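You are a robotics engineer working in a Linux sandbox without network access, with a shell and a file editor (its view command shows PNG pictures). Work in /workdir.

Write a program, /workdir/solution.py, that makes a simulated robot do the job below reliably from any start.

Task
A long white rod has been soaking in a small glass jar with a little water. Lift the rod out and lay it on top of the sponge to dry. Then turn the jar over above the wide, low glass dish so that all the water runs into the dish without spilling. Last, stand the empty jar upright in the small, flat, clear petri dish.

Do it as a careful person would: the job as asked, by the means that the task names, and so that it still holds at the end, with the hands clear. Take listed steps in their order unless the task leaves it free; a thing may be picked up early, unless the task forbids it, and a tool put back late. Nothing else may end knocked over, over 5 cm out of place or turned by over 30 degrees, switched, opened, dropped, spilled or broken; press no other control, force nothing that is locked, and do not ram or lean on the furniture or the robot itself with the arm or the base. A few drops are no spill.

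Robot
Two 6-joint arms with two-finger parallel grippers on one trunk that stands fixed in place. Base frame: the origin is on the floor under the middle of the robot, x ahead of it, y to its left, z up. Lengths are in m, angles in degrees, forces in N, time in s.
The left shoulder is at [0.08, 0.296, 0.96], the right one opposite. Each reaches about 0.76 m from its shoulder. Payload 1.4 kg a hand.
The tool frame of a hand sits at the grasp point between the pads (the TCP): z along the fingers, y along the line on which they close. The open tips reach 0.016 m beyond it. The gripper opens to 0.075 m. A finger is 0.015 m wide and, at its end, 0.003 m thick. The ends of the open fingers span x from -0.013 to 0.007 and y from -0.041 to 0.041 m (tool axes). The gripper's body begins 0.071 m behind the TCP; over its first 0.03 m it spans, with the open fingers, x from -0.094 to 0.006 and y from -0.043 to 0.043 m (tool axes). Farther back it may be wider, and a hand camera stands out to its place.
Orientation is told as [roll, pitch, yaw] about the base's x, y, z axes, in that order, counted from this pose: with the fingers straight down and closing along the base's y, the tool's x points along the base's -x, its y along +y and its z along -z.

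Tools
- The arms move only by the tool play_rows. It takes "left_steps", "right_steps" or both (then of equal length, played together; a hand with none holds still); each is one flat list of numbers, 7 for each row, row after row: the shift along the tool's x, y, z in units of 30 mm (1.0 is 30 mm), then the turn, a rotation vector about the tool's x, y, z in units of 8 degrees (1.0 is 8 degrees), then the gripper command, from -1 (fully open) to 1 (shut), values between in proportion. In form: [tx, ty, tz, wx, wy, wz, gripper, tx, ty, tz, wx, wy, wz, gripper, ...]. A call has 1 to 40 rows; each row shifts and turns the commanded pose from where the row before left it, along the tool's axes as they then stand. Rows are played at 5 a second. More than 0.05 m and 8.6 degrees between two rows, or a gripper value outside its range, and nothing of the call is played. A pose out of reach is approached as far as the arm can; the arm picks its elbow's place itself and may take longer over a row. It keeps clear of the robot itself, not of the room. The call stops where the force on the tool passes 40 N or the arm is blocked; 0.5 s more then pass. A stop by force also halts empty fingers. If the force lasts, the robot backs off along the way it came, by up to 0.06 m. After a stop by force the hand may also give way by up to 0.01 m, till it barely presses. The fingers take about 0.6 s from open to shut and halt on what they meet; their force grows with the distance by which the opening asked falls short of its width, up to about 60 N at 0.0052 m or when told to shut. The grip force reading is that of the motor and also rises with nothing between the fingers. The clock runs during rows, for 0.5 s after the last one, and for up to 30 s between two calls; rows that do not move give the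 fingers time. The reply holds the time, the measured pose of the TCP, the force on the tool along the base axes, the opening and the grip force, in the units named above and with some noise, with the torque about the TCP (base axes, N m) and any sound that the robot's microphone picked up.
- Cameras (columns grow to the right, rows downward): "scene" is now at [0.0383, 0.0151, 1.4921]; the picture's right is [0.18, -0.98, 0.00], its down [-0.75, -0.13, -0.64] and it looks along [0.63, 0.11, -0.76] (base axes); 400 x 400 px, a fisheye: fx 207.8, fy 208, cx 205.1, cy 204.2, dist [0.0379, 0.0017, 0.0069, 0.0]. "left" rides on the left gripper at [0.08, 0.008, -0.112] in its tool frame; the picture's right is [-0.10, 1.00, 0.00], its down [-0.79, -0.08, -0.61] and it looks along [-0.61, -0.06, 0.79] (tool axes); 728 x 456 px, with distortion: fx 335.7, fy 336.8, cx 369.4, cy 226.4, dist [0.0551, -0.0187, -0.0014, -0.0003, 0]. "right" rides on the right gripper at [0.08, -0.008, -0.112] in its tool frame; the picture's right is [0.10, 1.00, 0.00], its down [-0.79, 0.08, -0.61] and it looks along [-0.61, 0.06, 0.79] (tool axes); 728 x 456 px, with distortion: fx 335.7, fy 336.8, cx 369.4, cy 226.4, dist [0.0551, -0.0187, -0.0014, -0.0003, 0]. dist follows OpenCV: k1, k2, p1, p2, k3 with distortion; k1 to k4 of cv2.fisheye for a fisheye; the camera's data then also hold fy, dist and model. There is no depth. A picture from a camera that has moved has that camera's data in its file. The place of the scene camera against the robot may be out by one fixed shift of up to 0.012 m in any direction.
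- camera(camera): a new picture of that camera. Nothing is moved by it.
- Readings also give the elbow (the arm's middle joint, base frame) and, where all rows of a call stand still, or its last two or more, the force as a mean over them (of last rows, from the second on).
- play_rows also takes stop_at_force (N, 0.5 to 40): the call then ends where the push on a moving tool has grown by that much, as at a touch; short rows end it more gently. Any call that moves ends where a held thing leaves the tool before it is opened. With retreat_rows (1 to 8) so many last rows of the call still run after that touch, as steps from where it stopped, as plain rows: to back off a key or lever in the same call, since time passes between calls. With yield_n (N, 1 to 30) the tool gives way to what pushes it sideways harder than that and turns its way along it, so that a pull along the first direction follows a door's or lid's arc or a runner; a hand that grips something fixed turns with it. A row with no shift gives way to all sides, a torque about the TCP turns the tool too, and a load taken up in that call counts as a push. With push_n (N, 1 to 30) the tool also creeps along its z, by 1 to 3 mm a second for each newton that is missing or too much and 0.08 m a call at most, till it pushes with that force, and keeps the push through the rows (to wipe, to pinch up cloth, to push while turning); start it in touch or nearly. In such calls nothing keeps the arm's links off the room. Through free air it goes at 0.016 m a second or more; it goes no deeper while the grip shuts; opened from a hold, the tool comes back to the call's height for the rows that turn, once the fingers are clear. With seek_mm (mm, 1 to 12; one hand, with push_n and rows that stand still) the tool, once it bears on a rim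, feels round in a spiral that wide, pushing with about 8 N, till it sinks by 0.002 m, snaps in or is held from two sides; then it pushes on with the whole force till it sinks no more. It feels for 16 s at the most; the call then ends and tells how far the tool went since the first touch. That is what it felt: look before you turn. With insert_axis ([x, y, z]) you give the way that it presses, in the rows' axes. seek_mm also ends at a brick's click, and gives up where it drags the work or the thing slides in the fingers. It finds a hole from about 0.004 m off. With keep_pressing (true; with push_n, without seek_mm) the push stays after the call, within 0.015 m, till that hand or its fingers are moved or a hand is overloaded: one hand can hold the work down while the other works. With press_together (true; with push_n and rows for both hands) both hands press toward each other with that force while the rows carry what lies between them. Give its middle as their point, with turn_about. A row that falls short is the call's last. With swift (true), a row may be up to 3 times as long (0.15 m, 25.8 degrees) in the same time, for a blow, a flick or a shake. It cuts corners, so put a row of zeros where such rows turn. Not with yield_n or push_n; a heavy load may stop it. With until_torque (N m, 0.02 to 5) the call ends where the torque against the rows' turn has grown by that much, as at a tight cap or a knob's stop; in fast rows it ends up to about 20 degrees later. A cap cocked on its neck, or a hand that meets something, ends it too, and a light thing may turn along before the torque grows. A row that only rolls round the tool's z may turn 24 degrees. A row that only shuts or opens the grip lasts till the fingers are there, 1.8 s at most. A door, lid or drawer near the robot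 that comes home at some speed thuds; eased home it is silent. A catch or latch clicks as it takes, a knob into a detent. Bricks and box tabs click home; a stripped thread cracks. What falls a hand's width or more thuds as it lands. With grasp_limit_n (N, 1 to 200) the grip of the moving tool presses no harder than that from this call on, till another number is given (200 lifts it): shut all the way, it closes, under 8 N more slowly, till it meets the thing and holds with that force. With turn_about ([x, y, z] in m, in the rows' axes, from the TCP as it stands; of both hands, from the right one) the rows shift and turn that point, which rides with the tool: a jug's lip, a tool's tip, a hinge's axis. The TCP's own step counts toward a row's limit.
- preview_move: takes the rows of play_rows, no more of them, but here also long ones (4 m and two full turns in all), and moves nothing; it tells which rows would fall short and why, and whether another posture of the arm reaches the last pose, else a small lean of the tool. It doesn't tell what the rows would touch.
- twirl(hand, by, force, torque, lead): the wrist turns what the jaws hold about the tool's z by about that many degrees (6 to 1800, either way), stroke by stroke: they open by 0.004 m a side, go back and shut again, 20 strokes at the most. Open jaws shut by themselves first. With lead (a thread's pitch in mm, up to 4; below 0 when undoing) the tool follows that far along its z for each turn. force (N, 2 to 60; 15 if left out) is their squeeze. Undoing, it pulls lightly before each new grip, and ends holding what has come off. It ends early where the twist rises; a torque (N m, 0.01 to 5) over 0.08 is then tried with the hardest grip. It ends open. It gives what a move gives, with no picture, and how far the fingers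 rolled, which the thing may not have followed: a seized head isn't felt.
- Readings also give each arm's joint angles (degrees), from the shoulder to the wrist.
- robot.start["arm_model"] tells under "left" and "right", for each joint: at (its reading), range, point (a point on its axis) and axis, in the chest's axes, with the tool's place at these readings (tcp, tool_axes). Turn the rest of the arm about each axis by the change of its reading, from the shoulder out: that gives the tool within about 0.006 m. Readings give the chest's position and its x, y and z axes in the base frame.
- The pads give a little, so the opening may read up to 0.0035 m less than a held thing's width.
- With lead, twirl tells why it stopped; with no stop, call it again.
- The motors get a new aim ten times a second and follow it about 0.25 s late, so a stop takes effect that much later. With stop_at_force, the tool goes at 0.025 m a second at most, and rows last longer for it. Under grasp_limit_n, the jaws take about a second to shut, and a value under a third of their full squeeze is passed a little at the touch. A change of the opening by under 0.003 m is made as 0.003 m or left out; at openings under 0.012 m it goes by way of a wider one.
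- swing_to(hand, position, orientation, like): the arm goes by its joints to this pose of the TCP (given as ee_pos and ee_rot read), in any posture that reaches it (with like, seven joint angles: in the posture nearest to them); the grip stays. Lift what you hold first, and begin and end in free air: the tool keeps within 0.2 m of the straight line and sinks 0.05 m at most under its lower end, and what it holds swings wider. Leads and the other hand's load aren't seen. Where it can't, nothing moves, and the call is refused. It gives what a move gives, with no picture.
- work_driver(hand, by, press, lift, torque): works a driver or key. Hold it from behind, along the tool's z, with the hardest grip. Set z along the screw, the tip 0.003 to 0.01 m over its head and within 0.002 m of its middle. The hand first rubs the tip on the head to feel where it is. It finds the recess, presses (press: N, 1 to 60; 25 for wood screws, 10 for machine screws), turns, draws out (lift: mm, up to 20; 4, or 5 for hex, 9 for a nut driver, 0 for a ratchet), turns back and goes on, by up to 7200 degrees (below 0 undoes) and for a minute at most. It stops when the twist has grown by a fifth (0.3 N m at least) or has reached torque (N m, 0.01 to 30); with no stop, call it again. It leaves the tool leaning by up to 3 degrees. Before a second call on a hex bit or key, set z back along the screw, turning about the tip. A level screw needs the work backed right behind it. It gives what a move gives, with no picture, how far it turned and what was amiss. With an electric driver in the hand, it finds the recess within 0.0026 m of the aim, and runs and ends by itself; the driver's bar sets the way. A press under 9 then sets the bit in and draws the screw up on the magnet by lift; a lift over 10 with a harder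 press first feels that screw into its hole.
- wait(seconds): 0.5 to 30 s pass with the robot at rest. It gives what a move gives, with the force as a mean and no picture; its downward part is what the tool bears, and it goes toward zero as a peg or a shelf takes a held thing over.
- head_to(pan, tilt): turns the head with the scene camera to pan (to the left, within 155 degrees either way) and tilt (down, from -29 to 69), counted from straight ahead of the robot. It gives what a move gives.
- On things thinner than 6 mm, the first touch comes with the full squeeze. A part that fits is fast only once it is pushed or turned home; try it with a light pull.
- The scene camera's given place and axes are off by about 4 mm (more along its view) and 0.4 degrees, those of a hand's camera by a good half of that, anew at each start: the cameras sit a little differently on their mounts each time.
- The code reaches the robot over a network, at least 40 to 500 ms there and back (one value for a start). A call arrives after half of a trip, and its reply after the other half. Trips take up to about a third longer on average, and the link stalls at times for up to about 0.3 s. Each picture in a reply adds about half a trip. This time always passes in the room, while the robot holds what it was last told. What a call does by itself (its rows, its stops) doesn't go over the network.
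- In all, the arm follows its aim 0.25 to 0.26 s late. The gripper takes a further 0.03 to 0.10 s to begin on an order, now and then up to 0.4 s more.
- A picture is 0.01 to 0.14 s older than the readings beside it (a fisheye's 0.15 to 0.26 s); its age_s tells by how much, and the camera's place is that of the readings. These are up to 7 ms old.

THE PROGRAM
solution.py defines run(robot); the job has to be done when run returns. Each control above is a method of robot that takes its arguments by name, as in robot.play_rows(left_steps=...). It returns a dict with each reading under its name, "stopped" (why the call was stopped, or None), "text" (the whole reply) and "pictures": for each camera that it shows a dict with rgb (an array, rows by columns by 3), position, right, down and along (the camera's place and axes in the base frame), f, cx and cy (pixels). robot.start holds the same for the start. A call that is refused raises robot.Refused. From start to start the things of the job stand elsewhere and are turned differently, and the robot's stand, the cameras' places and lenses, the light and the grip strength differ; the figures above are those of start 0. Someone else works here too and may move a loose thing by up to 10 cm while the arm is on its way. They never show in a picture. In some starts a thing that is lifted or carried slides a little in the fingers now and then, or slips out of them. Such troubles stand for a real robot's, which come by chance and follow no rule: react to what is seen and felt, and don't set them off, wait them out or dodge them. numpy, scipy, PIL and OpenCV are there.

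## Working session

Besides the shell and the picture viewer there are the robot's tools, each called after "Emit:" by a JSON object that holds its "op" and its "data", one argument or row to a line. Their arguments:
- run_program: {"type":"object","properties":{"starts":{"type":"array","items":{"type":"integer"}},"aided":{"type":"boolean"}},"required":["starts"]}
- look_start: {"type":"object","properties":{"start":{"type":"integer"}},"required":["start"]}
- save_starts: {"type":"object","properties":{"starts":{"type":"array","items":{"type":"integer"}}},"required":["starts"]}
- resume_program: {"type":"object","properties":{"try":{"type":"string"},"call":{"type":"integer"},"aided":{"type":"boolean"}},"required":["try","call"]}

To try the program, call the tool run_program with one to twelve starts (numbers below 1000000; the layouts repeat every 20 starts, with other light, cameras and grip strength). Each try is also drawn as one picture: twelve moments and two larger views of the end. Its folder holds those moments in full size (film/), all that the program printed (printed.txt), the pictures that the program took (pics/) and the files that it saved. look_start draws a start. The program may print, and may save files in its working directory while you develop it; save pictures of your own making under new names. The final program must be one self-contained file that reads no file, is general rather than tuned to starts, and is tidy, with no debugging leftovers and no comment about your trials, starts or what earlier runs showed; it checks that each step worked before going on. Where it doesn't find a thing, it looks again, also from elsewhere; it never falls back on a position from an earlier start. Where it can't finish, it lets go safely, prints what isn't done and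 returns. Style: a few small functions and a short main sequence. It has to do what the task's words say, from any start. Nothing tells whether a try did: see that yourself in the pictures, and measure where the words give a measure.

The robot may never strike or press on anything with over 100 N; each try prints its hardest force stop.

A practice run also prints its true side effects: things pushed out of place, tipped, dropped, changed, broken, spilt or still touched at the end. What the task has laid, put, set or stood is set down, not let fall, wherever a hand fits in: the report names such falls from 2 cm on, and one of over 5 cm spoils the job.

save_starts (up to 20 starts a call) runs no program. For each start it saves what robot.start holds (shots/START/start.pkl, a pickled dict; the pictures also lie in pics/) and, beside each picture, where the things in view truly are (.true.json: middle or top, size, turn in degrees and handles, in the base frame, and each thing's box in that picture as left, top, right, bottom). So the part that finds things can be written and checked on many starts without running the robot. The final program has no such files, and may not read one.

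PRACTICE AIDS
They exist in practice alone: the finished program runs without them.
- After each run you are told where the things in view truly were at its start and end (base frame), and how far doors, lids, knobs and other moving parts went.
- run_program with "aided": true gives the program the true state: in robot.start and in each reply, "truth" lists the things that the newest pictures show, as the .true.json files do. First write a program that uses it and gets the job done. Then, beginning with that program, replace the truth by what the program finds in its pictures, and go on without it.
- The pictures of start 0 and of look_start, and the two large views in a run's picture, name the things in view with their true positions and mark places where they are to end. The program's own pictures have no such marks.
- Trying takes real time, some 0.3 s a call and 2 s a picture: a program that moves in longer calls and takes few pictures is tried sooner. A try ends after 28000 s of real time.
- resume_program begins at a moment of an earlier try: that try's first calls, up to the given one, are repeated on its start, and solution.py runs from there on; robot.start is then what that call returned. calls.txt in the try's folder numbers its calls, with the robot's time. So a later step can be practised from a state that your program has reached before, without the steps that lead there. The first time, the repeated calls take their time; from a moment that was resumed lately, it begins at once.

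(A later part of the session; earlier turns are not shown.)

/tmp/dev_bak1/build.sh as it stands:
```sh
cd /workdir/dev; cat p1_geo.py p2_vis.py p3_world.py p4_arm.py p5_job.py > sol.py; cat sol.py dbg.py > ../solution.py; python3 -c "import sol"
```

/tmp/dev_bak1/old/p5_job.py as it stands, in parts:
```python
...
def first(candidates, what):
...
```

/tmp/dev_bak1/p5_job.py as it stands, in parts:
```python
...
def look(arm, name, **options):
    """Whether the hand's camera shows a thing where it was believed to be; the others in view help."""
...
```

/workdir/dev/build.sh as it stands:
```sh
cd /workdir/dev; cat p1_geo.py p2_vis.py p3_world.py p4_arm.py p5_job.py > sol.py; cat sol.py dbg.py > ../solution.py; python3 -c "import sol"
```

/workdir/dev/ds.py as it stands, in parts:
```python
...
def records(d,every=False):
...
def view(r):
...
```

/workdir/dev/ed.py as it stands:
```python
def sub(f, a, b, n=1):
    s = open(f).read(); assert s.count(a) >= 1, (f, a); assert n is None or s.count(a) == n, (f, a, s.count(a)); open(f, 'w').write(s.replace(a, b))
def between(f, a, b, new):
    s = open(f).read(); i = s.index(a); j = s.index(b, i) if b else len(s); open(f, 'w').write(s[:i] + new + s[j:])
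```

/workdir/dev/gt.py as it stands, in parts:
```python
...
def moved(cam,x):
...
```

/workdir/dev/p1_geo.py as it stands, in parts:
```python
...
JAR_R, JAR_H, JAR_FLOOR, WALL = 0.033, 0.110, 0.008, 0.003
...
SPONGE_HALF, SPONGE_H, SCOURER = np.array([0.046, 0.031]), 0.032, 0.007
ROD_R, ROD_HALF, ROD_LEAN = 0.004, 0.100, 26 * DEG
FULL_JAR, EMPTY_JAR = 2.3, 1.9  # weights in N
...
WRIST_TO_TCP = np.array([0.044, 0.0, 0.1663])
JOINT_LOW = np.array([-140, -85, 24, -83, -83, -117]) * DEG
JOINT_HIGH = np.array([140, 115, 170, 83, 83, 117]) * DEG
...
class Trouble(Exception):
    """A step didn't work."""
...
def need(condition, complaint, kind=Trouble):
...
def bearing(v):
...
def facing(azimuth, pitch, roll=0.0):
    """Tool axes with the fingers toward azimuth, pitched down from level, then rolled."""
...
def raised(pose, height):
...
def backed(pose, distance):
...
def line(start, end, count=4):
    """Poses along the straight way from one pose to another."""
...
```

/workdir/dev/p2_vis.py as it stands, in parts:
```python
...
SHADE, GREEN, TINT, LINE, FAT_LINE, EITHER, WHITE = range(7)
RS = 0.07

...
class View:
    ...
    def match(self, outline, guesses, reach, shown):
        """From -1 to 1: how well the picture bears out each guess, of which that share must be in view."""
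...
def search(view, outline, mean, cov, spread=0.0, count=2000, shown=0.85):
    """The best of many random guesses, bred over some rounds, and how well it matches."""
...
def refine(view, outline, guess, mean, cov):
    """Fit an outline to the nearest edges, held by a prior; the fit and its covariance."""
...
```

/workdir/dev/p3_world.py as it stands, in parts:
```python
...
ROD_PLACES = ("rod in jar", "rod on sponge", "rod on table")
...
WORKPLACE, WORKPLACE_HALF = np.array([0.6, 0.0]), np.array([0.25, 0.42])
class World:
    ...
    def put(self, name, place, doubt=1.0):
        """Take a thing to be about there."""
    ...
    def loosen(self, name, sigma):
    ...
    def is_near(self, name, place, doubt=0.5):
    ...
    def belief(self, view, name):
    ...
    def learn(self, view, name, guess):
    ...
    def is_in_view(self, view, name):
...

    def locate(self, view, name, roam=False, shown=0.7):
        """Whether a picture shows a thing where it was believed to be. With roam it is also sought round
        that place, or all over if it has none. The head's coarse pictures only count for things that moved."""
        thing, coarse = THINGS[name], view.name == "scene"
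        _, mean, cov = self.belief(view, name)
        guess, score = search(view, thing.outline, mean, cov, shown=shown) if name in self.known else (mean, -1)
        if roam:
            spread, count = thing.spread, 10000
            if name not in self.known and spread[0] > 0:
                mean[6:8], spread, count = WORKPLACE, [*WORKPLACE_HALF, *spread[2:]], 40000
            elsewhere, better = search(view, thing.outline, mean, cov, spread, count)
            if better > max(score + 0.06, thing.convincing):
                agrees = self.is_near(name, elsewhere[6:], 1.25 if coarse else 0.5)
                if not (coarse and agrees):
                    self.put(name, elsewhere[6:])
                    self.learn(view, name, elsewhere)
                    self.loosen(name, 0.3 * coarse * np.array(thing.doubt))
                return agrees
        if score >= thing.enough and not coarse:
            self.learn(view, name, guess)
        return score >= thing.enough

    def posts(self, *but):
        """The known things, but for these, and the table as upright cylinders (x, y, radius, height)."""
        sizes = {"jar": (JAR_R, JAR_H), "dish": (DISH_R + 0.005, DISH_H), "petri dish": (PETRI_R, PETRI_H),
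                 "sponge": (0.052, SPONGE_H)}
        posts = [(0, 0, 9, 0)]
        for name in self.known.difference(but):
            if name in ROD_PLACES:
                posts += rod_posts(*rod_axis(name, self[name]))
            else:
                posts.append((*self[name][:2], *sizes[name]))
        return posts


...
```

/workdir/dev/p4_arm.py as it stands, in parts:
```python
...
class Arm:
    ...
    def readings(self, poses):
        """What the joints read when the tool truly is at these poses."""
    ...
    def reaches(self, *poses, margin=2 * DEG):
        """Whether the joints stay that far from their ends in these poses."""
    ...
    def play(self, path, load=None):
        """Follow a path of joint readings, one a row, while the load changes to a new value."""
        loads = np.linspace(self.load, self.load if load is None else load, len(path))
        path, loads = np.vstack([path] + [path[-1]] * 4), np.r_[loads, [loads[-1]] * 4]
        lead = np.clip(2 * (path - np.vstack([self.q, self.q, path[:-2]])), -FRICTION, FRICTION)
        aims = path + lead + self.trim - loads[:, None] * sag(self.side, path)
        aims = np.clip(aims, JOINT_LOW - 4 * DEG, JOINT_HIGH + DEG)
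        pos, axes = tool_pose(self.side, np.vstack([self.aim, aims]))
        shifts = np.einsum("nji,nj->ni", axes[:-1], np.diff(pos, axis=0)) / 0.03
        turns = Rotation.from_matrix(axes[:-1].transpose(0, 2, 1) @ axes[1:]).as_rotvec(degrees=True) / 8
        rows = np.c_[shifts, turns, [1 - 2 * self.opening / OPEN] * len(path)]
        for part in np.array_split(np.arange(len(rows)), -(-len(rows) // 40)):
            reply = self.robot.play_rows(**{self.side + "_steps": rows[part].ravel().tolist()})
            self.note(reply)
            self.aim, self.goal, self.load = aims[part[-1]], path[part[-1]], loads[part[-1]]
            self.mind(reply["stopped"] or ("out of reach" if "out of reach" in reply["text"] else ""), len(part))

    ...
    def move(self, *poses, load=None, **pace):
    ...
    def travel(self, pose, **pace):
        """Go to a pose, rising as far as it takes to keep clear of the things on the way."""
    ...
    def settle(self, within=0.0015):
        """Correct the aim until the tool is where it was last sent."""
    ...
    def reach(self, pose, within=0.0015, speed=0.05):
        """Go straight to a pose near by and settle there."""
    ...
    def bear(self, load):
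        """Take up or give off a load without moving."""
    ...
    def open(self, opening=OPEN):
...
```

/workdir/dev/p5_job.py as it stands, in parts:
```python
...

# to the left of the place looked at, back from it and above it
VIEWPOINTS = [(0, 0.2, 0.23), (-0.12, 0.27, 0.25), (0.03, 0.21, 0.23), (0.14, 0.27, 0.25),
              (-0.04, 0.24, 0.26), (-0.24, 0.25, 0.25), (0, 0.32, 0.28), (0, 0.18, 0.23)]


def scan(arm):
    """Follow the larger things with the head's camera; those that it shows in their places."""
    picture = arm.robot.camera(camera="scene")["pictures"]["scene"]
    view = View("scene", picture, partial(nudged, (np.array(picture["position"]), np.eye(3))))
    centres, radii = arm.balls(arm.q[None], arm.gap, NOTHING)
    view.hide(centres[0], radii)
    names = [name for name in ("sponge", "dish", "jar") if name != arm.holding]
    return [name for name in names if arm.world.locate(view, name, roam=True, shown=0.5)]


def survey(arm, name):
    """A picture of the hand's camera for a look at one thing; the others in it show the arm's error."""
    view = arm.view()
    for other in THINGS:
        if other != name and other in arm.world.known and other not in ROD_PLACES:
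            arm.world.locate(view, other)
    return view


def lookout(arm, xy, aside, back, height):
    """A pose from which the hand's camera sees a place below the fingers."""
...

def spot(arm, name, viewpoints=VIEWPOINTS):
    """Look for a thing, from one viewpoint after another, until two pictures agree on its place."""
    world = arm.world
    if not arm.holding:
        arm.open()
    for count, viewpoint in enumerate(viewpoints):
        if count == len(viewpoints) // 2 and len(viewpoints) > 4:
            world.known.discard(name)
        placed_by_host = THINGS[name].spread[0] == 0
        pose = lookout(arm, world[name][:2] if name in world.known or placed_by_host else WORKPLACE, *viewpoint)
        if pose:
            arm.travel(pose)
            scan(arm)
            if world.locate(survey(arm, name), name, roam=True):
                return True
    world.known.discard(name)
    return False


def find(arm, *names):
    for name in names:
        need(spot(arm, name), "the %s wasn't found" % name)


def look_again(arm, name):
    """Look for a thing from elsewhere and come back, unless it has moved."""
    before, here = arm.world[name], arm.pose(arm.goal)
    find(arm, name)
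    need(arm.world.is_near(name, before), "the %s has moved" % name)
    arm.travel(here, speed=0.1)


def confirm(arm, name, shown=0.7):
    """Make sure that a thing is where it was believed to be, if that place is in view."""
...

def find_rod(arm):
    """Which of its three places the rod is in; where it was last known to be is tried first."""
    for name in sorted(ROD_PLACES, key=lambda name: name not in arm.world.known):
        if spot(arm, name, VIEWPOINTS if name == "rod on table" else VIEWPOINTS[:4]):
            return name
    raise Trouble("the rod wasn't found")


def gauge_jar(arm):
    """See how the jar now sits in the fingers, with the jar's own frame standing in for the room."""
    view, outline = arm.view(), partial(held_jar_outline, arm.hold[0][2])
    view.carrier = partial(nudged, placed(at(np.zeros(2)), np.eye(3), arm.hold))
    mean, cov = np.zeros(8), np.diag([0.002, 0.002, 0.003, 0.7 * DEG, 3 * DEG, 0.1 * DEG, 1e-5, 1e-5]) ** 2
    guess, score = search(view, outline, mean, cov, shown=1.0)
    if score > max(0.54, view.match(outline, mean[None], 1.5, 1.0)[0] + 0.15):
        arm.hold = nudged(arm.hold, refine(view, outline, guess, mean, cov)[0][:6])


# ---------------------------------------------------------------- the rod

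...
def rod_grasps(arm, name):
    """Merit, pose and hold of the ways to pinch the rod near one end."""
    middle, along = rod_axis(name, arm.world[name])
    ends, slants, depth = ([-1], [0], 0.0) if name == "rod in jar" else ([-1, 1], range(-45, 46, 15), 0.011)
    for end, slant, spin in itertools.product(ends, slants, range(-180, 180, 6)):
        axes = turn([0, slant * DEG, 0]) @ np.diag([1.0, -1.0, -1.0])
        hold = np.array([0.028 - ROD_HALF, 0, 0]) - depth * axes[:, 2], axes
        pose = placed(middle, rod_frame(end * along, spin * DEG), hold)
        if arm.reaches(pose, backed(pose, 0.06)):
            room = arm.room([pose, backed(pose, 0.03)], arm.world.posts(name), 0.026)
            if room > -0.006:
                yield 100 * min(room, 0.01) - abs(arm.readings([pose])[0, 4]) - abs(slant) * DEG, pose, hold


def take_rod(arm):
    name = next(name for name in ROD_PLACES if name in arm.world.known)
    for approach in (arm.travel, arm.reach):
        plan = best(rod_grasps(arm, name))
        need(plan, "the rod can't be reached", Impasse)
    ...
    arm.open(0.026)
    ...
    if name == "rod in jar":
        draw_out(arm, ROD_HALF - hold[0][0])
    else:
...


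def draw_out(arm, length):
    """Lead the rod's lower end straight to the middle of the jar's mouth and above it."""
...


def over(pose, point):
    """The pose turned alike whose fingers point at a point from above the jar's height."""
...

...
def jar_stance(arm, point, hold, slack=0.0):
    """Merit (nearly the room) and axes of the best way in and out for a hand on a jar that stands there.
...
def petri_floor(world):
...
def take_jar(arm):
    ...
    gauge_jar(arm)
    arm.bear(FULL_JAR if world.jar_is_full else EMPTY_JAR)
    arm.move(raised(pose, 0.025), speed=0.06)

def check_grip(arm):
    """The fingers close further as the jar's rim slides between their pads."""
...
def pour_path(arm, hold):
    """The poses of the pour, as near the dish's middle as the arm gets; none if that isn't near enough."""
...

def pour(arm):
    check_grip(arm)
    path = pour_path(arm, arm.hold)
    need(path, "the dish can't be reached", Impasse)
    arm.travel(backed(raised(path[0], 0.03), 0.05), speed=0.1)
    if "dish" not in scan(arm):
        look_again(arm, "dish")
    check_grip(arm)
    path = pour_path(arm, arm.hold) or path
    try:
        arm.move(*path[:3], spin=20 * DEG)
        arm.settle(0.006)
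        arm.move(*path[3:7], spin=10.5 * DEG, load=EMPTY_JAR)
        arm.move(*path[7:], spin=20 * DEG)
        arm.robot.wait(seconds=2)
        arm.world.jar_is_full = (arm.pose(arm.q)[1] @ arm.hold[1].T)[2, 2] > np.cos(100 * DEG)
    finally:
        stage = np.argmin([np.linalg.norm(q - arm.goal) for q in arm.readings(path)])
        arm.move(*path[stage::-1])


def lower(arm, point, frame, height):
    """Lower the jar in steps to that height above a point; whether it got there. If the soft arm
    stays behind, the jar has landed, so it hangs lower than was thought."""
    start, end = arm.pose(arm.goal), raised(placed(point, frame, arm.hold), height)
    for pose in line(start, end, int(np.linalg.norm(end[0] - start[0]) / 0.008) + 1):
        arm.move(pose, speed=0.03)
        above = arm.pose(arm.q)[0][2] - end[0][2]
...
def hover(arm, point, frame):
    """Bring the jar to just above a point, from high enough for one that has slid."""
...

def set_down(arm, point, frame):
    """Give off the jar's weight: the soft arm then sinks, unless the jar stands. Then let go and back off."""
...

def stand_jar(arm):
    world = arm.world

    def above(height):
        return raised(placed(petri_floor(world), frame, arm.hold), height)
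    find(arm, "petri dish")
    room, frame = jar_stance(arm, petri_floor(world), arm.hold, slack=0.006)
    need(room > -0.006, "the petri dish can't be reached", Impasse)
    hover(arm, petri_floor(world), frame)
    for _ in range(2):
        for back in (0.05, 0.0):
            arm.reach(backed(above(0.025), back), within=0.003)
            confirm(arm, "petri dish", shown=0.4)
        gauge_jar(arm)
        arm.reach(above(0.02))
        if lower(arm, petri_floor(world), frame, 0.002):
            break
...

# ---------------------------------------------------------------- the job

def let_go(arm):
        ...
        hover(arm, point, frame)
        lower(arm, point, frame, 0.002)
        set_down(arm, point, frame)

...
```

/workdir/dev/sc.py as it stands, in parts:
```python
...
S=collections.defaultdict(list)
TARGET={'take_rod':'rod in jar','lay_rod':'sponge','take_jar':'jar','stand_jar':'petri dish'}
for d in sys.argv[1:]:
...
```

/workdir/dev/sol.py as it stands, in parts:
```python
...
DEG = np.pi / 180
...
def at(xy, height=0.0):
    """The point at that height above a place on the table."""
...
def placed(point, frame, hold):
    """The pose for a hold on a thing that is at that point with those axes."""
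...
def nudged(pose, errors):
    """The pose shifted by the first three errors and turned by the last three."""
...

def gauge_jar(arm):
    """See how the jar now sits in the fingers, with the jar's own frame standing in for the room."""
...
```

View /tmp/a.png

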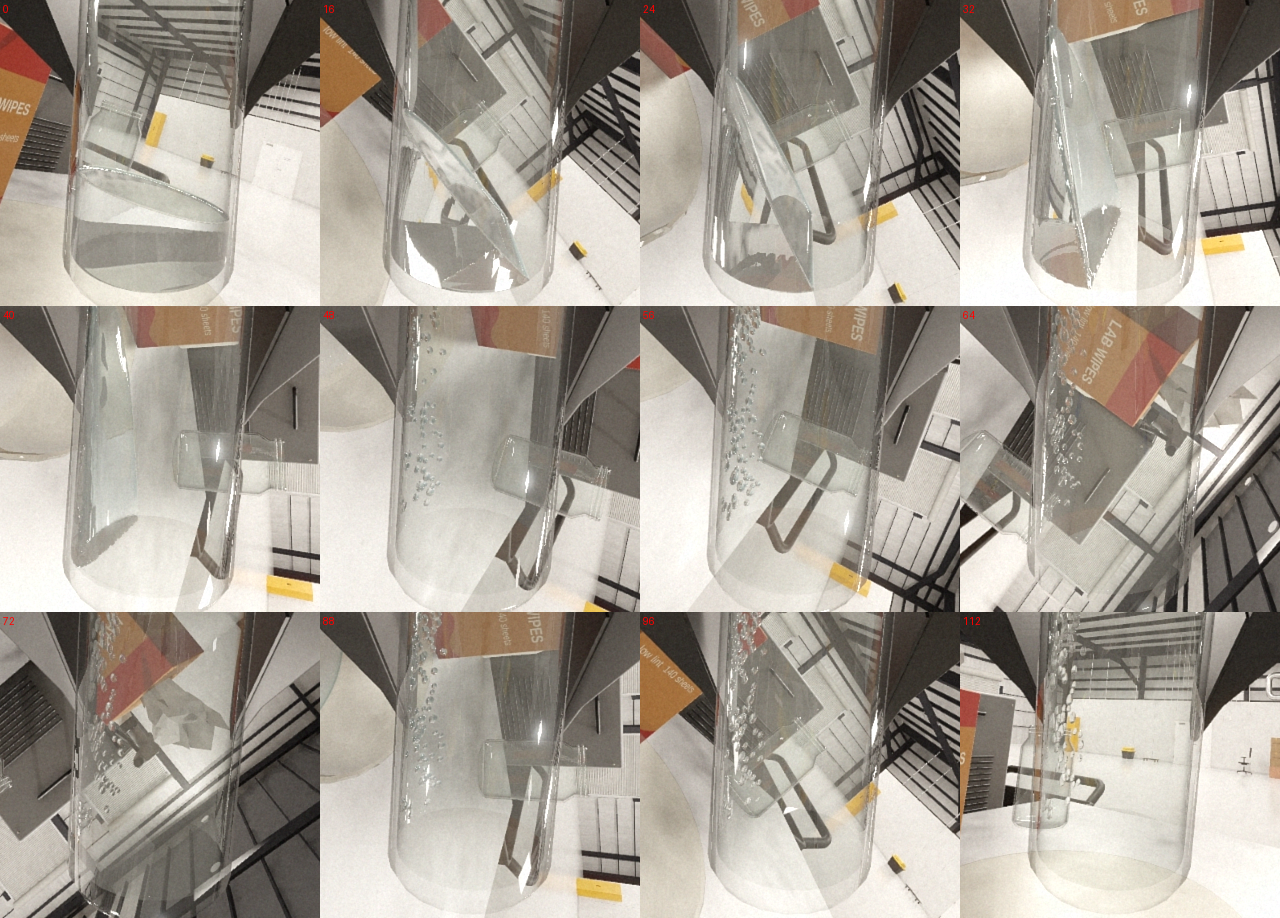

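```bash
cd /workdir/dev; sed -i 's/^RS = 0.07$/RS = 0.05/' p2_vis.py; sh build.sh; cat > gt6.py <<'EOF'
import sys
from ds import *
np.set_printoptions(precision=1,suppress=True,linewidth=170)
def gauge(r,hold):
    v=view(r);o=partial(held_jar_outline,hold[0][2]);v.carrier=partial(nudged,placed(at(np.zeros(2)),np.eye(3),hold))
    mean,cov=np.zeros(8),np.diag([0.002,0.002,0.003,0.7*DEG,3*DEG,0.1*DEG,1e-5,1e-5])**2
    g,s=search(v,o,mean,cov,shown=1.0);s0=v.match(o,mean[None],1.5,1.0)[0]
    return s,s0,nudged(hold,refine(v,o,g,mean,cov)[0][:6])
def base_err(h,t):
    b=-h[0]@h[1];return (t[0]+t[1]@b)*1000
for d in sys.argv[1:]:
    for r in records(d):
        if 'gauge_jar' not in r['stack']: continue
        if 'take_jar' in r['stack']: t=r['holds'][r['cam']][1]
        row=''
        for p in (0,7,-7):
            s,s0,h=gauge(r,nudged(t,np.array([0,0,0,0,p*DEG,0])))
            row+=' | %.2f %+.2f %s'%(s,s-s0,base_err(h,t).round().astype(int))
        print(d[8:].replace('_start','.'),r['n'],r['cam'][0],'T' if 'take_jar' in r['stack'] else 'S',row,flush=True)
EOF
(python3 gt6.py ../runs/031_* > /tmp/o1.txt & python3 gt6.py ../runs/032_* > /tmp/o2.txt; wait); cat /tmp/o1.txt /tmp/o2.txt
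```

```text
031.10 63 r T  | 0.80 +1.22 [-1 -1  0] | 0.77 +0.87 [-1 -1  0] | 0.78 +0.78 [-1 -2  0]
031.10 89 r S  | 0.70 +1.22 [ 0 -1  0] | 0.67 +0.69 [ 0 -1  0] | 0.70 +0.66 [-1 -1  0]
031.17 93 l T  | 0.44 +0.33 [ 5  1 -5] | 0.40 +0.52 [ 6  1 -1] | 0.39 +0.26 [-5  0  8]
031.17 122 l S  | 0.46 +0.41 [ 6  1 -5] | 0.44 +0.51 [ 9  0 -5] | 0.41 +0.26 [ 3  2 -6]
031.17 166 l T  | 0.46 +0.60 [ 1  1 -3] | 0.47 +0.21 [ 1  1 -3] | 0.46 +0.54 [-2  2 -2]
031.2 65 r T  | 0.79 +1.29 [ 1 -2  1] | 0.77 +0.89 [ 1 -2  1] | 0.78 +0.84 [ 1 -2  1]
031.3 66 l T  | 0.45 +0.55 [ 2 -2  1] | 0.41 +0.64 [ 5 -2  1] | 0.46 +0.35 [ 2 -2  1]
031.3 123 r T  | 0.58 +0.76 [ 0 -1  0] | 0.57 +0.73 [ 0 -1  0] | 0.56 +0.50 [-1 -1  0]
031.3 138 r S  | 0.46 +0.43 [6 1 0] | 0.44 +0.47 [7 1 0] | 0.41 +0.49 [-2 -1  0]
031.3 188 r T  | 0.52 +0.31 [ 4  1 -6] | 0.51 +0.54 [ 5  1 -5] | 0.45 +0.51 [1 0 1]
031.3 205 r S  | 0.52 +0.19 [-3 -1 -2] | 0.51 +0.46 [ 2  0 -5] | 0.50 +0.65 [-4 -1 -3]
031.5 63 r T  | 0.81 +0.57 [2 0 0] | 0.80 +0.61 [2 0 0] | 0.79 +1.18 [2 0 0]
031.5 91 r S  | 0.65 +0.93 [6 0 6] | 0.66 +0.24 [7 0 6] | 0.62 +0.76 [6 0 5]
031.8 64 r T  | 0.61 +0.87 [ 1 -1 -2] | 0.60 +0.64 [ 2 -1 -2] | 0.60 +0.42 [ 1 -1 -2]
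031.8 95 r S  | 0.55 +0.85 [ 0 -1  0] | 0.52 +0.22 [ 0 -1  0] | 0.54 +0.58 [ 0 -1 -1]
032.2 72 r T  | 0.82 +1.25 [ 0 -2 -2] | 0.79 +0.88 [ 0 -2 -1] | 0.81 +1.01 [ 0 -2 -2]
032.2 132 r T  | 0.47 +0.64 [ 1 -2  0] | 0.46 +0.38 [ 1 -2  0] | 0.46 +0.43 [ 0 -2  0]
032.22 71 r T  | 0.81 +0.46 [ 0  0 -1] | 0.80 +0.91 [ 0  0 -1] | 0.79 +0.86 [ 0  0 -1]
032.22 120 r T  | 0.61 +0.09 [1 0 0] | 0.60 +0.70 [2 0 0] | 0.60 +0.93 [1 0 0]
032.22 140 r S  | 0.62 +0.25 [1 0 0] | 0.62 +0.89 [2 0 0] | 0.60 +0.65 [0 0 0]
032.3 86 l T  | 0.51 +0.63 [ 3 -1  1] | 0.44 +0.69 [ 4 -2 -6] | 0.50 +0.45 [ 2 -2  1]
032.3 145 r T  | 0.53 +0.37 [-2 -1  0] | 0.52 +0.78 [-1 -1  0] | 0.52 +0.52 [-3 -1  0]
032.3 158 r S  | 0.48 +0.24 [3 1 0] | 0.46 +0.55 [4 1 0] | 0.43 +0.62 [-5 -2  0]
```

```bash
cd /workdir/dev; grep -n "RS\b" p2_vis.py; for d in ../runs/03[012]_*; do awk -v d=${d#../runs/} '/^==/{st=$NF} st ~ /stand_jar$/ && /right petri|left petri/ {s=s" "$6 $7 "/" $(NF-1) $NF} END{if(s) print d, s}' $d/dbg.txt; done | cut -c1-200; sed -n 1,45p p3_world.py
```

```text
6:RS = 0.05
111:                       EITHER: shade / RS, WHITE: white * shade / RS}
030_start10  OK[0.92]/[10.-2.] OK[0.98]/[10.-2.]
030_start17  OK[0.76]/4.-8.] OK[0.76]/4.-8.]
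030_start2  --[-0.0]/2.-2.] --[-0.0]/2.-2.]
030_start3  --[-0.0]/[-2.3.] --[-0.0]/[-2.3.]
030_start5  OK[0.9]/[-13.3.] OK[0.84]/[-13.3.]
030_start8  OK[0.57]/[-6.-3.] OK[0.6]/[-6.-3.] OK[0.51]/[-7.-2.] OK[0.46]/[-7.-2.] OK[0.56]/[-6.-4.] OK[0.61]/[-6.-4.]
031_start10  OK[0.71]/3.-6.] OK[0.67]/3.-6.]
031_start17  OK[0.75]/[-1.2.]
031_start3  OK[0.97]/2.-2.] OK[0.97]/2.-2.]
031_start5  OK[0.62]/[2.2.] OK[0.7]/[2.2.]
031_start8  OK[0.36]/[1.1.] --[0.33]/[1.1.]
# ---------------------------------------------------------------- what is known

SLOTS = {"scene": range(0, 6), "left": range(6, 12), "right": range(12, 18),
         "sponge": [18, 19, 20], "rod on sponge": [18, 19, 21, 22, 23],  # x, y, then azimuth or offset and azimuth
         "jar": [24, 25, 26], "rod in jar": [24, 25, 27, 28],  # x, y, then height or azimuth and lean
         "dish": [29, 30], "petri dish": [31, 32], "rod on table": [33, 34, 35]}
ROD_PLACES = ("rod in jar", "rod on sponge", "rod on table")
# The least match at the believed place and elsewhere, how far to search, and how well a search tells the place.
Thing = namedtuple("Thing", "outline enough convincing spread doubt")
THINGS = {"sponge": Thing(sponge_outline, 0.5, 0.56, [0.12, 0.12, 1.6], [0.02, 0.02, 0.2]),
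          "dish": Thing(dish_outline, 0.55, 0.61, [0.12, 0.12], [0.02, 0.02]),
          "jar": Thing(jar_outline, 0.33, 0.52, [0.12, 0.12, 0], [0.02, 0.02, 0]),
          "petri dish": Thing(petri_outline, 0.35, 0.43, [0.12, 0.12], [0.02, 0.02])}
THINGS.update({name: Thing(partial(rod_outline, name), 0.55, 0.62, spread, doubt) for name, spread, doubt in [
    ("rod in jar", [0, 0, 3.2, 0], [0, 0, 0.3, 0.02]),
    ("rod on sponge", [0, 0, 0.03, 0.03, 1.6], [0, 0, 0.01, 0.01, 0.1]),
    ("rod on table", [0.12, 0.12, 1.6], [0.02, 0.02, 0.2])]})
WORKPLACE, WORKPLACE_HALF = np.array([0.6, 0.0]), np.array([0.25, 0.42])


class World:
    """Kalman filter over the errors of the head and the arms, and the places of the things."""

    def __init__(self):
        self.mean, self.cov = np.zeros(36), np.eye(36) * 1e-6
        self.set("scene", 0, np.diag([0.008] * 3 + [0.4 * DEG] * 3) ** 2)
        for side in ARM_BASE:
            self.set(side, np.radians([0, 0.8, -0.2, 1.5, 0, 0]), np.diag(np.radians([0.6, 0.6, 0.6, 2.7, 1.8, 2.4])) ** 2)
        self["rod in jar"] = 0, 0, 0, ROD_LEAN
        self.known, self.jar_is_full = set(), True

    def __getitem__(self, name):
        return self.mean[SLOTS[name]]

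    def __setitem__(self, name, value):
        self.mean[SLOTS[name]] = value

    def set(self, name, value, cov):
        """Start afresh on those parts of an entry for which cov gives a spread."""
        fresh = np.diag(cov) > 0
        slots = np.array(SLOTS[name])[fresh]
        self.mean[slots] = np.broadcast_to(value, fresh.shape)[fresh]
        self.cov[slots], self.cov[:, slots] = 0, 0
        self.cov[np.ix_(slots, slots)] = cov[np.ix_(fresh, fresh)]
```

```bash
cd /workdir/dev; python3 - <<'EOF'
from ed import *
f='p1_geo.py'
sub(f,'JOINT_LOW = np.array([-140, -85, 24, -83, -83, -117]) * DEG','JOINT_LOW = np.array([-140, -85, 28, -83, -83, -117]) * DEG  # the arm gives way if told to straighten its elbow')
f='p2_vis.py'
sub(f,'\nRS = 0.05','');sub(f,'shade / RS','shade / 0.05',2)
f='p3_world.py'
between(f,'# The least match at','WORKPLACE, WORKPLACE_HALF','''# A match is enough if there is no better one round about; a convincing one counts by itself.
# spread is how far to search round the believed place, doubt how well such a search tells the place.
Thing = namedtuple("Thing", "outline enough convincing spread doubt")
THINGS = {"sponge": Thing(sponge_outline, 0.45, 0.52, [0.12, 0.12, 1.6], [0.02, 0.02, 0.2]),
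          "dish": Thing(dish_outline, 0.5, 0.6, [0.12, 0.12], [0.02, 0.02]),
          "jar": Thing(jar_outline, 0.33, 0.5, [0.12, 0.12, 0], [0.02, 0.02, 0]),
          "petri dish": Thing(petri_outline, 0.25, 0.32, [0.12, 0.12], [0.02, 0.02])}
THINGS.update({name: Thing(partial(rod_outline, name), *rest) for name, *rest in [
    ("rod in jar", 0.45, 0.63, [0, 0, 3.2, 0], [0, 0, 0.3, 0.02]),
    ("rod on sponge", 0.55, 0.66, [0, 0, 0.03, 0.03, 1.6], [0, 0, 0.01, 0.01, 0.1]),
    ("rod on table", 0.55, 0.7, [0.12, 0.12, 1.6], [0.02, 0.02, 0.2])]})
''')
between(f,'    def locate(','    def posts(','''    def locate(self, view, name, roam=False, shown=0.7):
        """Whether a picture shows a thing where it was believed to be. With roam it is also sought round
        that place, or all over if it has none. The head's coarse pictures only count for things that moved."""
        thing, coarse = THINGS[name], view.name == "scene"
        _, mean, cov = self.belief(view, name)
        guess, score = search(view, thing.outline, mean, cov, shown=shown) if name in self.known else (mean, -1)
        if roam:
            spread, count = thing.spread, 10000
            if name not in self.known and name not in ROD_PLACES:
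                mean[6:8], spread, count = WORKPLACE, [*WORKPLACE_HALF, *spread[2:]], 40000
            elsewhere, better = search(view, thing.outline, mean, cov, spread, count)
            if better > max(score + 0.06, thing.convincing):
                agrees = self.is_near(name, elsewhere[6:], 1.25 if coarse else 0.5)
                if not (coarse and agrees):
                    self.put(name, elsewhere[6:])
                    self.learn(view, name, elsewhere)
                    self.loosen(name, 0.3 * coarse * np.array(thing.doubt))
                return agrees
        is_there = score >= (thing.enough if roam else thing.convincing)
        if is_there and not coarse:
            self.learn(view, name, guess)
        return is_there

''')
f='p4_arm.py'
sub(f,'JOINT_LOW - 4 * DEG','JOINT_LOW - 2 * DEG')
f='p5_job.py'
between(f,'# to the left of the place looked at','def scan','''# to the left of the place looked at, back from it and above it
VIEWPOINTS = [(0, 0.2, 0.23), (-0.12, 0.27, 0.25), (0.14, 0.27, 0.25), (0, 0.32, 0.28)]
# the places to look at for a thing whose own place isn't known
TOUR = [(0.55, -0.17), (0.55, 0.12), (0.7, -0.1), (0.43, -0.2), (0.43, 0.1), (0.65, -0.32)]


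''')
sub(f,'''    for other in THINGS:
        if other != name and other in arm.world.known and other not in ROD_PLACES:
            arm.world.locate(view, other)''','''    for other in ("sponge", "dish", "petri dish", "jar"):
        if other != name and other in arm.world.known and arm.world.is_in_view(view, other):
            arm.world.locate(view, other)''')
between(f,'def spot(','def find(','''def look(arm, name, viewpoint):
    """Whether a picture from that viewpoint bears out a thing's believed place; if not, it may give a new one."""
    pose = lookout(arm, arm.world[name][:2], *viewpoint)
    if not pose:
        return False
    if not arm.holding:
        arm.open()
    arm.travel(pose)
    scan(arm)
    return arm.world.locate(survey(arm, name), name, roam=True)


def spot(arm, name, tour=TOUR):
    """Look for a thing until two pictures agree on its place: from all viewpoints, then along a tour."""
    world = arm.world
    for place in [None, *tour]:
        if place is not None:
            world[name] = [*place, *world[name][2:]]
            look(arm, name, VIEWPOINTS[0])
        if (name in world.known or not tour) and any(look(arm, name, viewpoint) for viewpoint in VIEWPOINTS[place is not None:]):
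            return True
        world.known.discard(name)
    return False


''')
between(f,'def find(','def look_again','''def find(arm, *names):
    for name in names:
        need(spot(arm, name), "the %s wasn't found" % name)


''')
between(f,'def find_rod','# ---------------------------------------------------------------- the rod','''def find_rod(arm):
    """Which of its three places the rod is in; where it was last known to be is tried first."""
    for name in sorted(ROD_PLACES, key=lambda name: name not in arm.world.known):
        if spot(arm, name):
            return name
    raise Trouble("the rod wasn't found")


def gauge_jar(arm):
    """See how the jar now sits in the fingers, with the jar's own frame standing in for the room."""
    view, outline = arm.view(), partial(held_jar_outline, arm.hold[0][2])
    view.carrier = partial(nudged, placed(at(np.zeros(2)), np.eye(3), arm.hold))
    mean, cov = np.zeros(8), np.diag([0.002, 0.002, 0.003, 0.7 * DEG, 3 * DEG, 0.1 * DEG, 1e-5, 1e-5]) ** 2
    guess, score = search(view, outline, mean, cov, shown=1.0)
    trust = np.interp(score, [0.35, 0.6], [0, 1])
    arm.hold = nudged(arm.hold, trust * refine(view, outline, guess, mean, cov)[0][:6])


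''')
between(f,'def spot(','def find(','''def tour(world, name):
    """Where else a thing may be."""
    if name == "rod on table":
        return [world["sponge"][:2], world["jar"][:2]]
    return [] if name in ROD_PLACES else TOUR


def spot(arm, name):
    """Look for a thing until two pictures agree on its place: from all viewpoints, then along its tour."""
    world, places = arm.world, tour(arm.world, name)
    if (name in world.known or not places) and any(look(arm, name, viewpoint) for viewpoint in VIEWPOINTS):
        return True
    for place in places:
        world.known.discard(name)
        world[name] = *place, *world[name][2:]
        look(arm, name, VIEWPOINTS[0])
        if name in world.known and any(look(arm, name, viewpoint) for viewpoint in VIEWPOINTS[1:]):
            return True
    world.known.discard(name)
    return False


''')
sub(f,'''    ends, slants, depth = ([-1], [0], 0.0) if name == "rod in jar" else ([-1, 1], range(-45, 46, 15), 0.011)
    for end, slant, spin in itertools.product(ends, slants, range(-180, 180, 6)):''','''    ends, depth = ([-1], 0.0) if name == "rod in jar" else ([-1, 1], 0.011)
    for end, slant, spin in itertools.product(ends, range(-45, 46, 15), range(-180, 180, 6)):''')
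sub(f,'draw_out(arm, ROD_HALF - hold[0][0])','draw_out(arm)')
between(f,'def draw_out','def over','''def draw_out(arm):
    """Lead the rod's lower end straight to the middle of the jar's mouth and above it."""
    (pos, axes), goal = arm.pose(arm.q), at(arm.world["jar"], JAR_H + 0.04)
    tip = ([ROD_HALF, 0, 0] - arm.hold[0]) @ arm.hold[1]
    ends = [facing(bearing(axes[:, 2]), pitch * DEG) for pitch in range(-45, 46, 5)]
    end = min((end for end in ends if arm.reaches((goal - end @ tip, end))), key=lambda end: end[2] @ tip, default=axes)
    arm.move(*[(p - a @ tip, a) for p, a in line((pos + axes @ tip, axes), (goal, end))], speed=0.08)


''')
sub(f,'''    gauge_jar(arm)
    arm.bear(FULL_JAR if world.jar_is_full else EMPTY_JAR)
    arm.move(raised(pose, 0.025), speed=0.06)''','''    arm.bear(FULL_JAR if world.jar_is_full else EMPTY_JAR)
    arm.move(*line(pose, raised(pose, SPONGE_H + 0.025)), speed=0.05)''')
between(f,'def pour(arm)','def lower','''def pour(arm):
    world, dish, path = arm.world, arm.world["dish"], pour_path(arm, arm.hold)

    def check():
        check_grip(arm)
        need(world.is_near("dish", dish), "the dish has moved")
    need(path, "the dish can't be reached", Impasse)
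    check()
    arm.travel(backed(raised(path[0], 0.03), 0.05), speed=0.1)
    if "dish" not in scan(arm) and world.is_near("dish", dish):
        look_again(arm, "dish")
    check()
    try:
        arm.move(*path[:3], spin=20 * DEG)
        arm.settle(0.006)
        scan(arm)
        check()
        arm.move(*path[3:7], spin=10.5 * DEG, load=EMPTY_JAR)
        arm.move(*path[7:], spin=20 * DEG)
        arm.robot.wait(seconds=2)
        world.jar_is_full = (arm.pose(arm.q)[1] @ arm.hold[1].T)[2, 2] > np.cos(100 * DEG)
    finally:
        stage = np.argmin([np.linalg.norm(q - arm.goal) for q in arm.readings(path)])
        arm.move(*path[stage::-1])


''')
sub(f,'''def set_down(''','''def land(arm, point, frame):
    """Take the hovering jar down to a point; whether it met nothing on the way."""
    gauge_jar(arm)
    arm.reach(raised(placed(point, frame, arm.hold), 0.02))
    return lower(arm, point, frame, 0.002)


def set_down(''')
between(f,'def stand_jar','# ---------------------------------------------------------------- the job','''def stand_jar(arm):
    world = arm.world
    find(arm, "petri dish")
    room, frame = jar_stance(arm, petri_floor(world), arm.hold, slack=0.006)
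    need(room > -0.006, "the petri dish can't be reached", Impasse)
    hover(arm, petri_floor(world), frame)
    for _ in range(2):
        for back in (0.05, 0.0):
            arm.reach(backed(raised(placed(petri_floor(world), frame, arm.hold), 0.025), back), within=0.003)
            confirm(arm, "petri dish", shown=0.4)
        if land(arm, petri_floor(world), frame):
            break
    set_down(arm, petri_floor(world), frame)


''')
sub(f,'''        lower(arm, point, frame, 0.002)
        set_down''','''        land(arm, point, frame)
        set_down''')
EOF
sh build.sh; (python3 tp.py 0 1 2 3 4 5 6 7 8 9 > /tmp/tp1.txt &  python3 tp.py 10 11 12 13 14 15 16 17 18 19 > /tmp/tp2.txt; wait); cat /tmp/tp1.txt /tmp/tp2.txt | sed 's/ lay m[^ ]* az[^ ]* \[[^]]*\]//; s/  */ /g'
```

```text
0 rod [ 19 26 91 -16 -2 23] | right p40 h0.065 sw0 here 16 there 16 n10 3s
1 rod [ 20 36 77 -15 3 23] | right p34 h0.065 sw-0 here 16 there 16 n10 7s
2 rod [ 20 36 77 -15 3 23] | right p40 h0.065 sw-0 here 16 there -1000 n10 | left p37 h0.075 sw5 here 8 there -1000 n9 | right p26 h0.090 sw-15 here 14 there 7 10s
3 rod [22 49 55 -6 1 24] | right none | left p34 h0.065 sw0 here 16 there -1000 n9 | right p28 h0.090 sw5 here 15 there 16 7s
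4 rod [ 20 36 77 -15 3 23] | right p34 h0.065 sw-0 here 16 there 16 n10 8s
5 rod [ 20 36 77 -15 3 23] | right p40 h0.065 sw-0 here 14 there 16 n10 5s
6 rod [ 14 31 83 -14 4 22] | right p37 h0.065 sw0 here 16 there 16 n10 4s
7 rod [ 20 36 77 -15 3 23] | right p40 h0.065 sw-0 here 16 there 16 n10 5s
8 rod [17 42 65 -6 1 23] | right p37 h0.070 sw0 here 16 there 16 n10 4s
9 rod [ 20 36 77 -15 3 23] | right p38 h0.065 sw-0 here 16 there 16 n10 5s
10 rod [ 20 36 77 -15 3 23] | right p34 h0.065 sw-0 here 16 there 16 n10 8s
11 rod [ 20 36 77 -15 3 23] | right p34 h0.065 sw-0 here 16 there 16 n10 7s
12 rod [ 20 36 77 -15 3 23] | right p40 h0.065 sw5 here 15 there 16 n10 4s
13 rod [ 19 26 91 -16 -2 23] | right p38 h0.065 sw0 here 16 there 16 n10 4s
14 rod [ 20 36 77 -15 3 23] | right p34 h0.065 sw-0 here 16 there 16 n10 8s
15 rod [ 25 32 84 -18 -2 24] | right p34 h0.065 sw0 here 16 there 16 n10 7s
16 rod [ 14 31 83 -14 4 22] | right p38 h0.065 sw0 here 16 there 16 n10 4s
17 rod [ 26 43 67 -15 3 24] | right p33 h0.075 sw0 here 12 there 16 n10 3s
18 rod [ 20 36 77 -15 3 23] | right p34 h0.065 sw-0 here 16 there 16 n10 7s
19 rod [ 19 26 91 -16 -2 23] | right p37 h0.065 sw0 here 16 there 16 n10 4s
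```

Emit:
{"op": "run_program", "data": {
  "starts": [2,3,17,22,23,26],
  "aided": true
}}

```text
start 2: the program ran to its end; ended at 480 s after 179 calls; force stops 0; side effects: none; picture: runs/037_start2/film.png
truly, at the start (base frame, m): white stirring rod middle [0.651, -0.029, 0.98], turned -45.0 degrees; sponge middle [0.583, -0.146, 0.896]; rod jar middle [0.636, -0.014, 0.935], turned -45.0 degrees; crystallising dish middle [0.583, 0.156, 0.922], turned -42.0 degrees; petri dish middle [0.728, -0.108, 0.887], turned 132.0 degrees; lab wipes box middle [0.545, 0.468, 1.051], turned -56.0 degrees; masking tape roll middle [0.771, -0.255, 0.904], turned -45.0 degrees
truly, at the end (base frame, m): white stirring rod middle [0.587, -0.152, 0.916], turned 29.0 degrees; sponge middle [0.583, -0.146, 0.896]; rod jar middle [0.713, -0.117, 0.939], turned -81.0 degrees; crystallising dish middle [0.583, 0.156, 0.922], turned -42.0 degrees; petri dish middle [0.71, -0.114, 0.887], turned 127.0 degrees; lab wipes box middle [0.545, 0.468, 1.051], turned -56.0 degrees
trouble at 109 the jar has moved

start 3: the program ran to its end; ended at 438 s after 161 calls; force stops 0; side effects: none; picture: runs/037_start3/film.png
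truly, at the start (base frame, m): white stirring rod middle [0.686, 0.007, 0.98], turned -45.0 degrees; sponge middle [0.584, -0.048, 0.896]; rod jar middle [0.672, 0.021, 0.935], turned -45.0 degrees; crystallising dish middle [0.658, 0.223, 0.922], turned 50.0 degrees; petri dish middle [0.627, -0.176, 0.887], turned 38.0 degrees; lab wipes box middle [0.581, 0.504, 1.051], turned -56.0 degrees; masking tape roll middle [0.806, -0.22, 0.904], turned -45.0 degrees
truly, at the end (base frame, m): white stirring rod middle [0.585, -0.048, 0.916], turned 40.0 degrees; sponge middle [0.584, -0.05, 0.896]; rod jar middle [0.625, -0.18, 0.939], turned -61.0 degrees; crystallising dish middle [0.658, 0.223, 0.922], turned 50.0 degrees; petri dish middle [0.627, -0.176, 0.887], turned 38.0 degrees; lab wipes box middle [0.581, 0.504, 1.051], turned -56.0 degrees
trouble at 54 the jar can't be taken to its next place
trouble at 109 the jar can't be taken to its next place

start 17: the program ran to its end; ended at 315 s after 116 calls; force stops 0; side effects: none; picture: runs/037_start17/film.png
truly, at the start (base frame, m): white stirring rod middle [0.651, 0.042, 0.98], turned -45.0 degrees; sponge middle [0.535, -0.008, 0.896]; rod jar middle [0.636, 0.057, 0.935], turned -45.0 degrees; crystallising dish middle [0.562, 0.251, 0.922], turned -45.0 degrees; petri dish middle [0.574, -0.164, 0.887], turned 51.0 degrees; lab wipes box middle [0.545, 0.539, 1.051], turned -56.0 degrees; masking tape roll middle [0.771, -0.184, 0.904], turned -45.0 degrees; yellow spray bottle middle [0.715, -0.571, 1.06], turned -10.0 degrees
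truly, at the end (base frame, m): white stirring rod middle [0.537, -0.014, 0.916], turned 49.0 degrees; sponge middle [0.535, -0.008, 0.896]; rod jar middle [0.574, -0.161, 0.939], turned -65.0 degrees; crystallising dish middle [0.562, 0.251, 0.922], turned -45.0 degrees; petri dish middle [0.575, -0.164, 0.887], turned 51.0 degrees; lab wipes box middle [0.545, 0.539, 1.051], turned -56.0 degrees
trouble at 58 the jar can't be taken to its next place

start 22: the program ran to its end; ended at 408 s after 157 calls; force stops 0; side effects: none; picture: runs/037_start22/film.png
truly, at the start (base frame, m): white stirring rod middle [0.651, -0.029, 0.98], turned -45.0 degrees; sponge middle [0.583, -0.146, 0.896]; rod jar middle [0.636, -0.014, 0.935], turned -45.0 degrees; crystallising dish middle [0.583, 0.156, 0.922], turned -42.0 degrees; petri dish middle [0.728, -0.108, 0.887], turned 132.0 degrees; lab wipes box middle [0.545, 0.468, 1.051], turned -56.0 degrees; masking tape roll middle [0.771, -0.255, 0.904], turned -45.0 degrees
truly, at the end (base frame, m): white stirring rod middle [0.583, -0.155, 0.916], turned 27.0 degrees; sponge middle [0.583, -0.146, 0.896]; rod jar middle [0.721, -0.113, 0.939], turned -56.0 degrees; crystallising dish middle [0.583, 0.156, 0.922], turned -42.0 degrees; petri dish middle [0.725, -0.11, 0.887], turned 131.0 degrees; lab wipes box middle [0.545, 0.468, 1.051], turned -56.0 degrees

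start 23: the program ran to its end; ended at 434 s after 159 calls; force stops 0; side effects: none; picture: runs/037_start23/film.png
truly, at the start (base frame, m): white stirring rod middle [0.686, 0.007, 0.98], turned -45.0 degrees; sponge middle [0.584, -0.048, 0.896]; rod jar middle [0.672, 0.021, 0.935], turned -45.0 degrees; crystallising dish middle [0.658, 0.223, 0.922], turned 50.0 degrees; petri dish middle [0.627, -0.176, 0.887], turned 38.0 degrees; lab wipes box middle [0.581, 0.504, 1.051], turned -56.0 degrees; masking tape roll middle [0.806, -0.22, 0.904], turned -45.0 degrees
truly, at the end (base frame, m): white stirring rod middle [0.587, -0.051, 0.916], turned 40.0 degrees; sponge middle [0.584, -0.048, 0.896]; rod jar middle [0.625, -0.177, 0.939], turned -61.0 degrees; crystallising dish middle [0.658, 0.223, 0.922], turned 50.0 degrees; petri dish middle [0.628, -0.176, 0.887], turned 38.0 degrees; lab wipes box middle [0.581, 0.504, 1.051], turned -56.0 degrees
trouble at 52 the jar can't be taken to its next place
trouble at 107 the jar can't be taken to its next place

start 26: the program ran to its end; ended at 326 s after 128 calls; force stops 0; side effects: none; picture: runs/037_start26/film.png
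truly, at the start (base frame, m): white stirring rod middle [0.651, -0.099, 0.98], turned -45.0 degrees; sponge middle [0.503, -0.075, 0.896]; rod jar middle [0.636, -0.085, 0.935], turned -45.0 degrees; crystallising dish middle [0.562, 0.109, 0.922], turned -45.0 degrees; petri dish middle [0.549, -0.258, 0.887], turned 30.0 degrees; lab wipes box middle [0.545, 0.398, 1.051], turned -56.0 degrees; masking tape roll middle [0.771, -0.326, 0.904], turned -45.0 degrees; grey spray bottle middle [0.607, 0.573, 1.035], turned -55.0 degrees
truly, at the end (base frame, m): white stirring rod middle [0.509, -0.078, 0.916], turned 51.0 degrees; sponge middle [0.503, -0.075, 0.896]; rod jar middle [0.546, -0.259, 0.939], turned 3.0 degrees; crystallising dish middle [0.562, 0.109, 0.922], turned -45.0 degrees; petri dish middle [0.549, -0.258, 0.887], turned 30.0 degrees; lab wipes box middle [0.545, 0.398, 1.051], turned -56.0 degrees; grey spray bottle middle [0.607, 0.573, 1.035], turned -55.0 degrees
truly, parts that move: grey spray bottle trigger turns from 0 (shut) to 20 (open) degrees: -0 at the start, -0 to -0 on the way, -0 at the end
trouble at 66 the right arm stopped: the jar slipped out
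```

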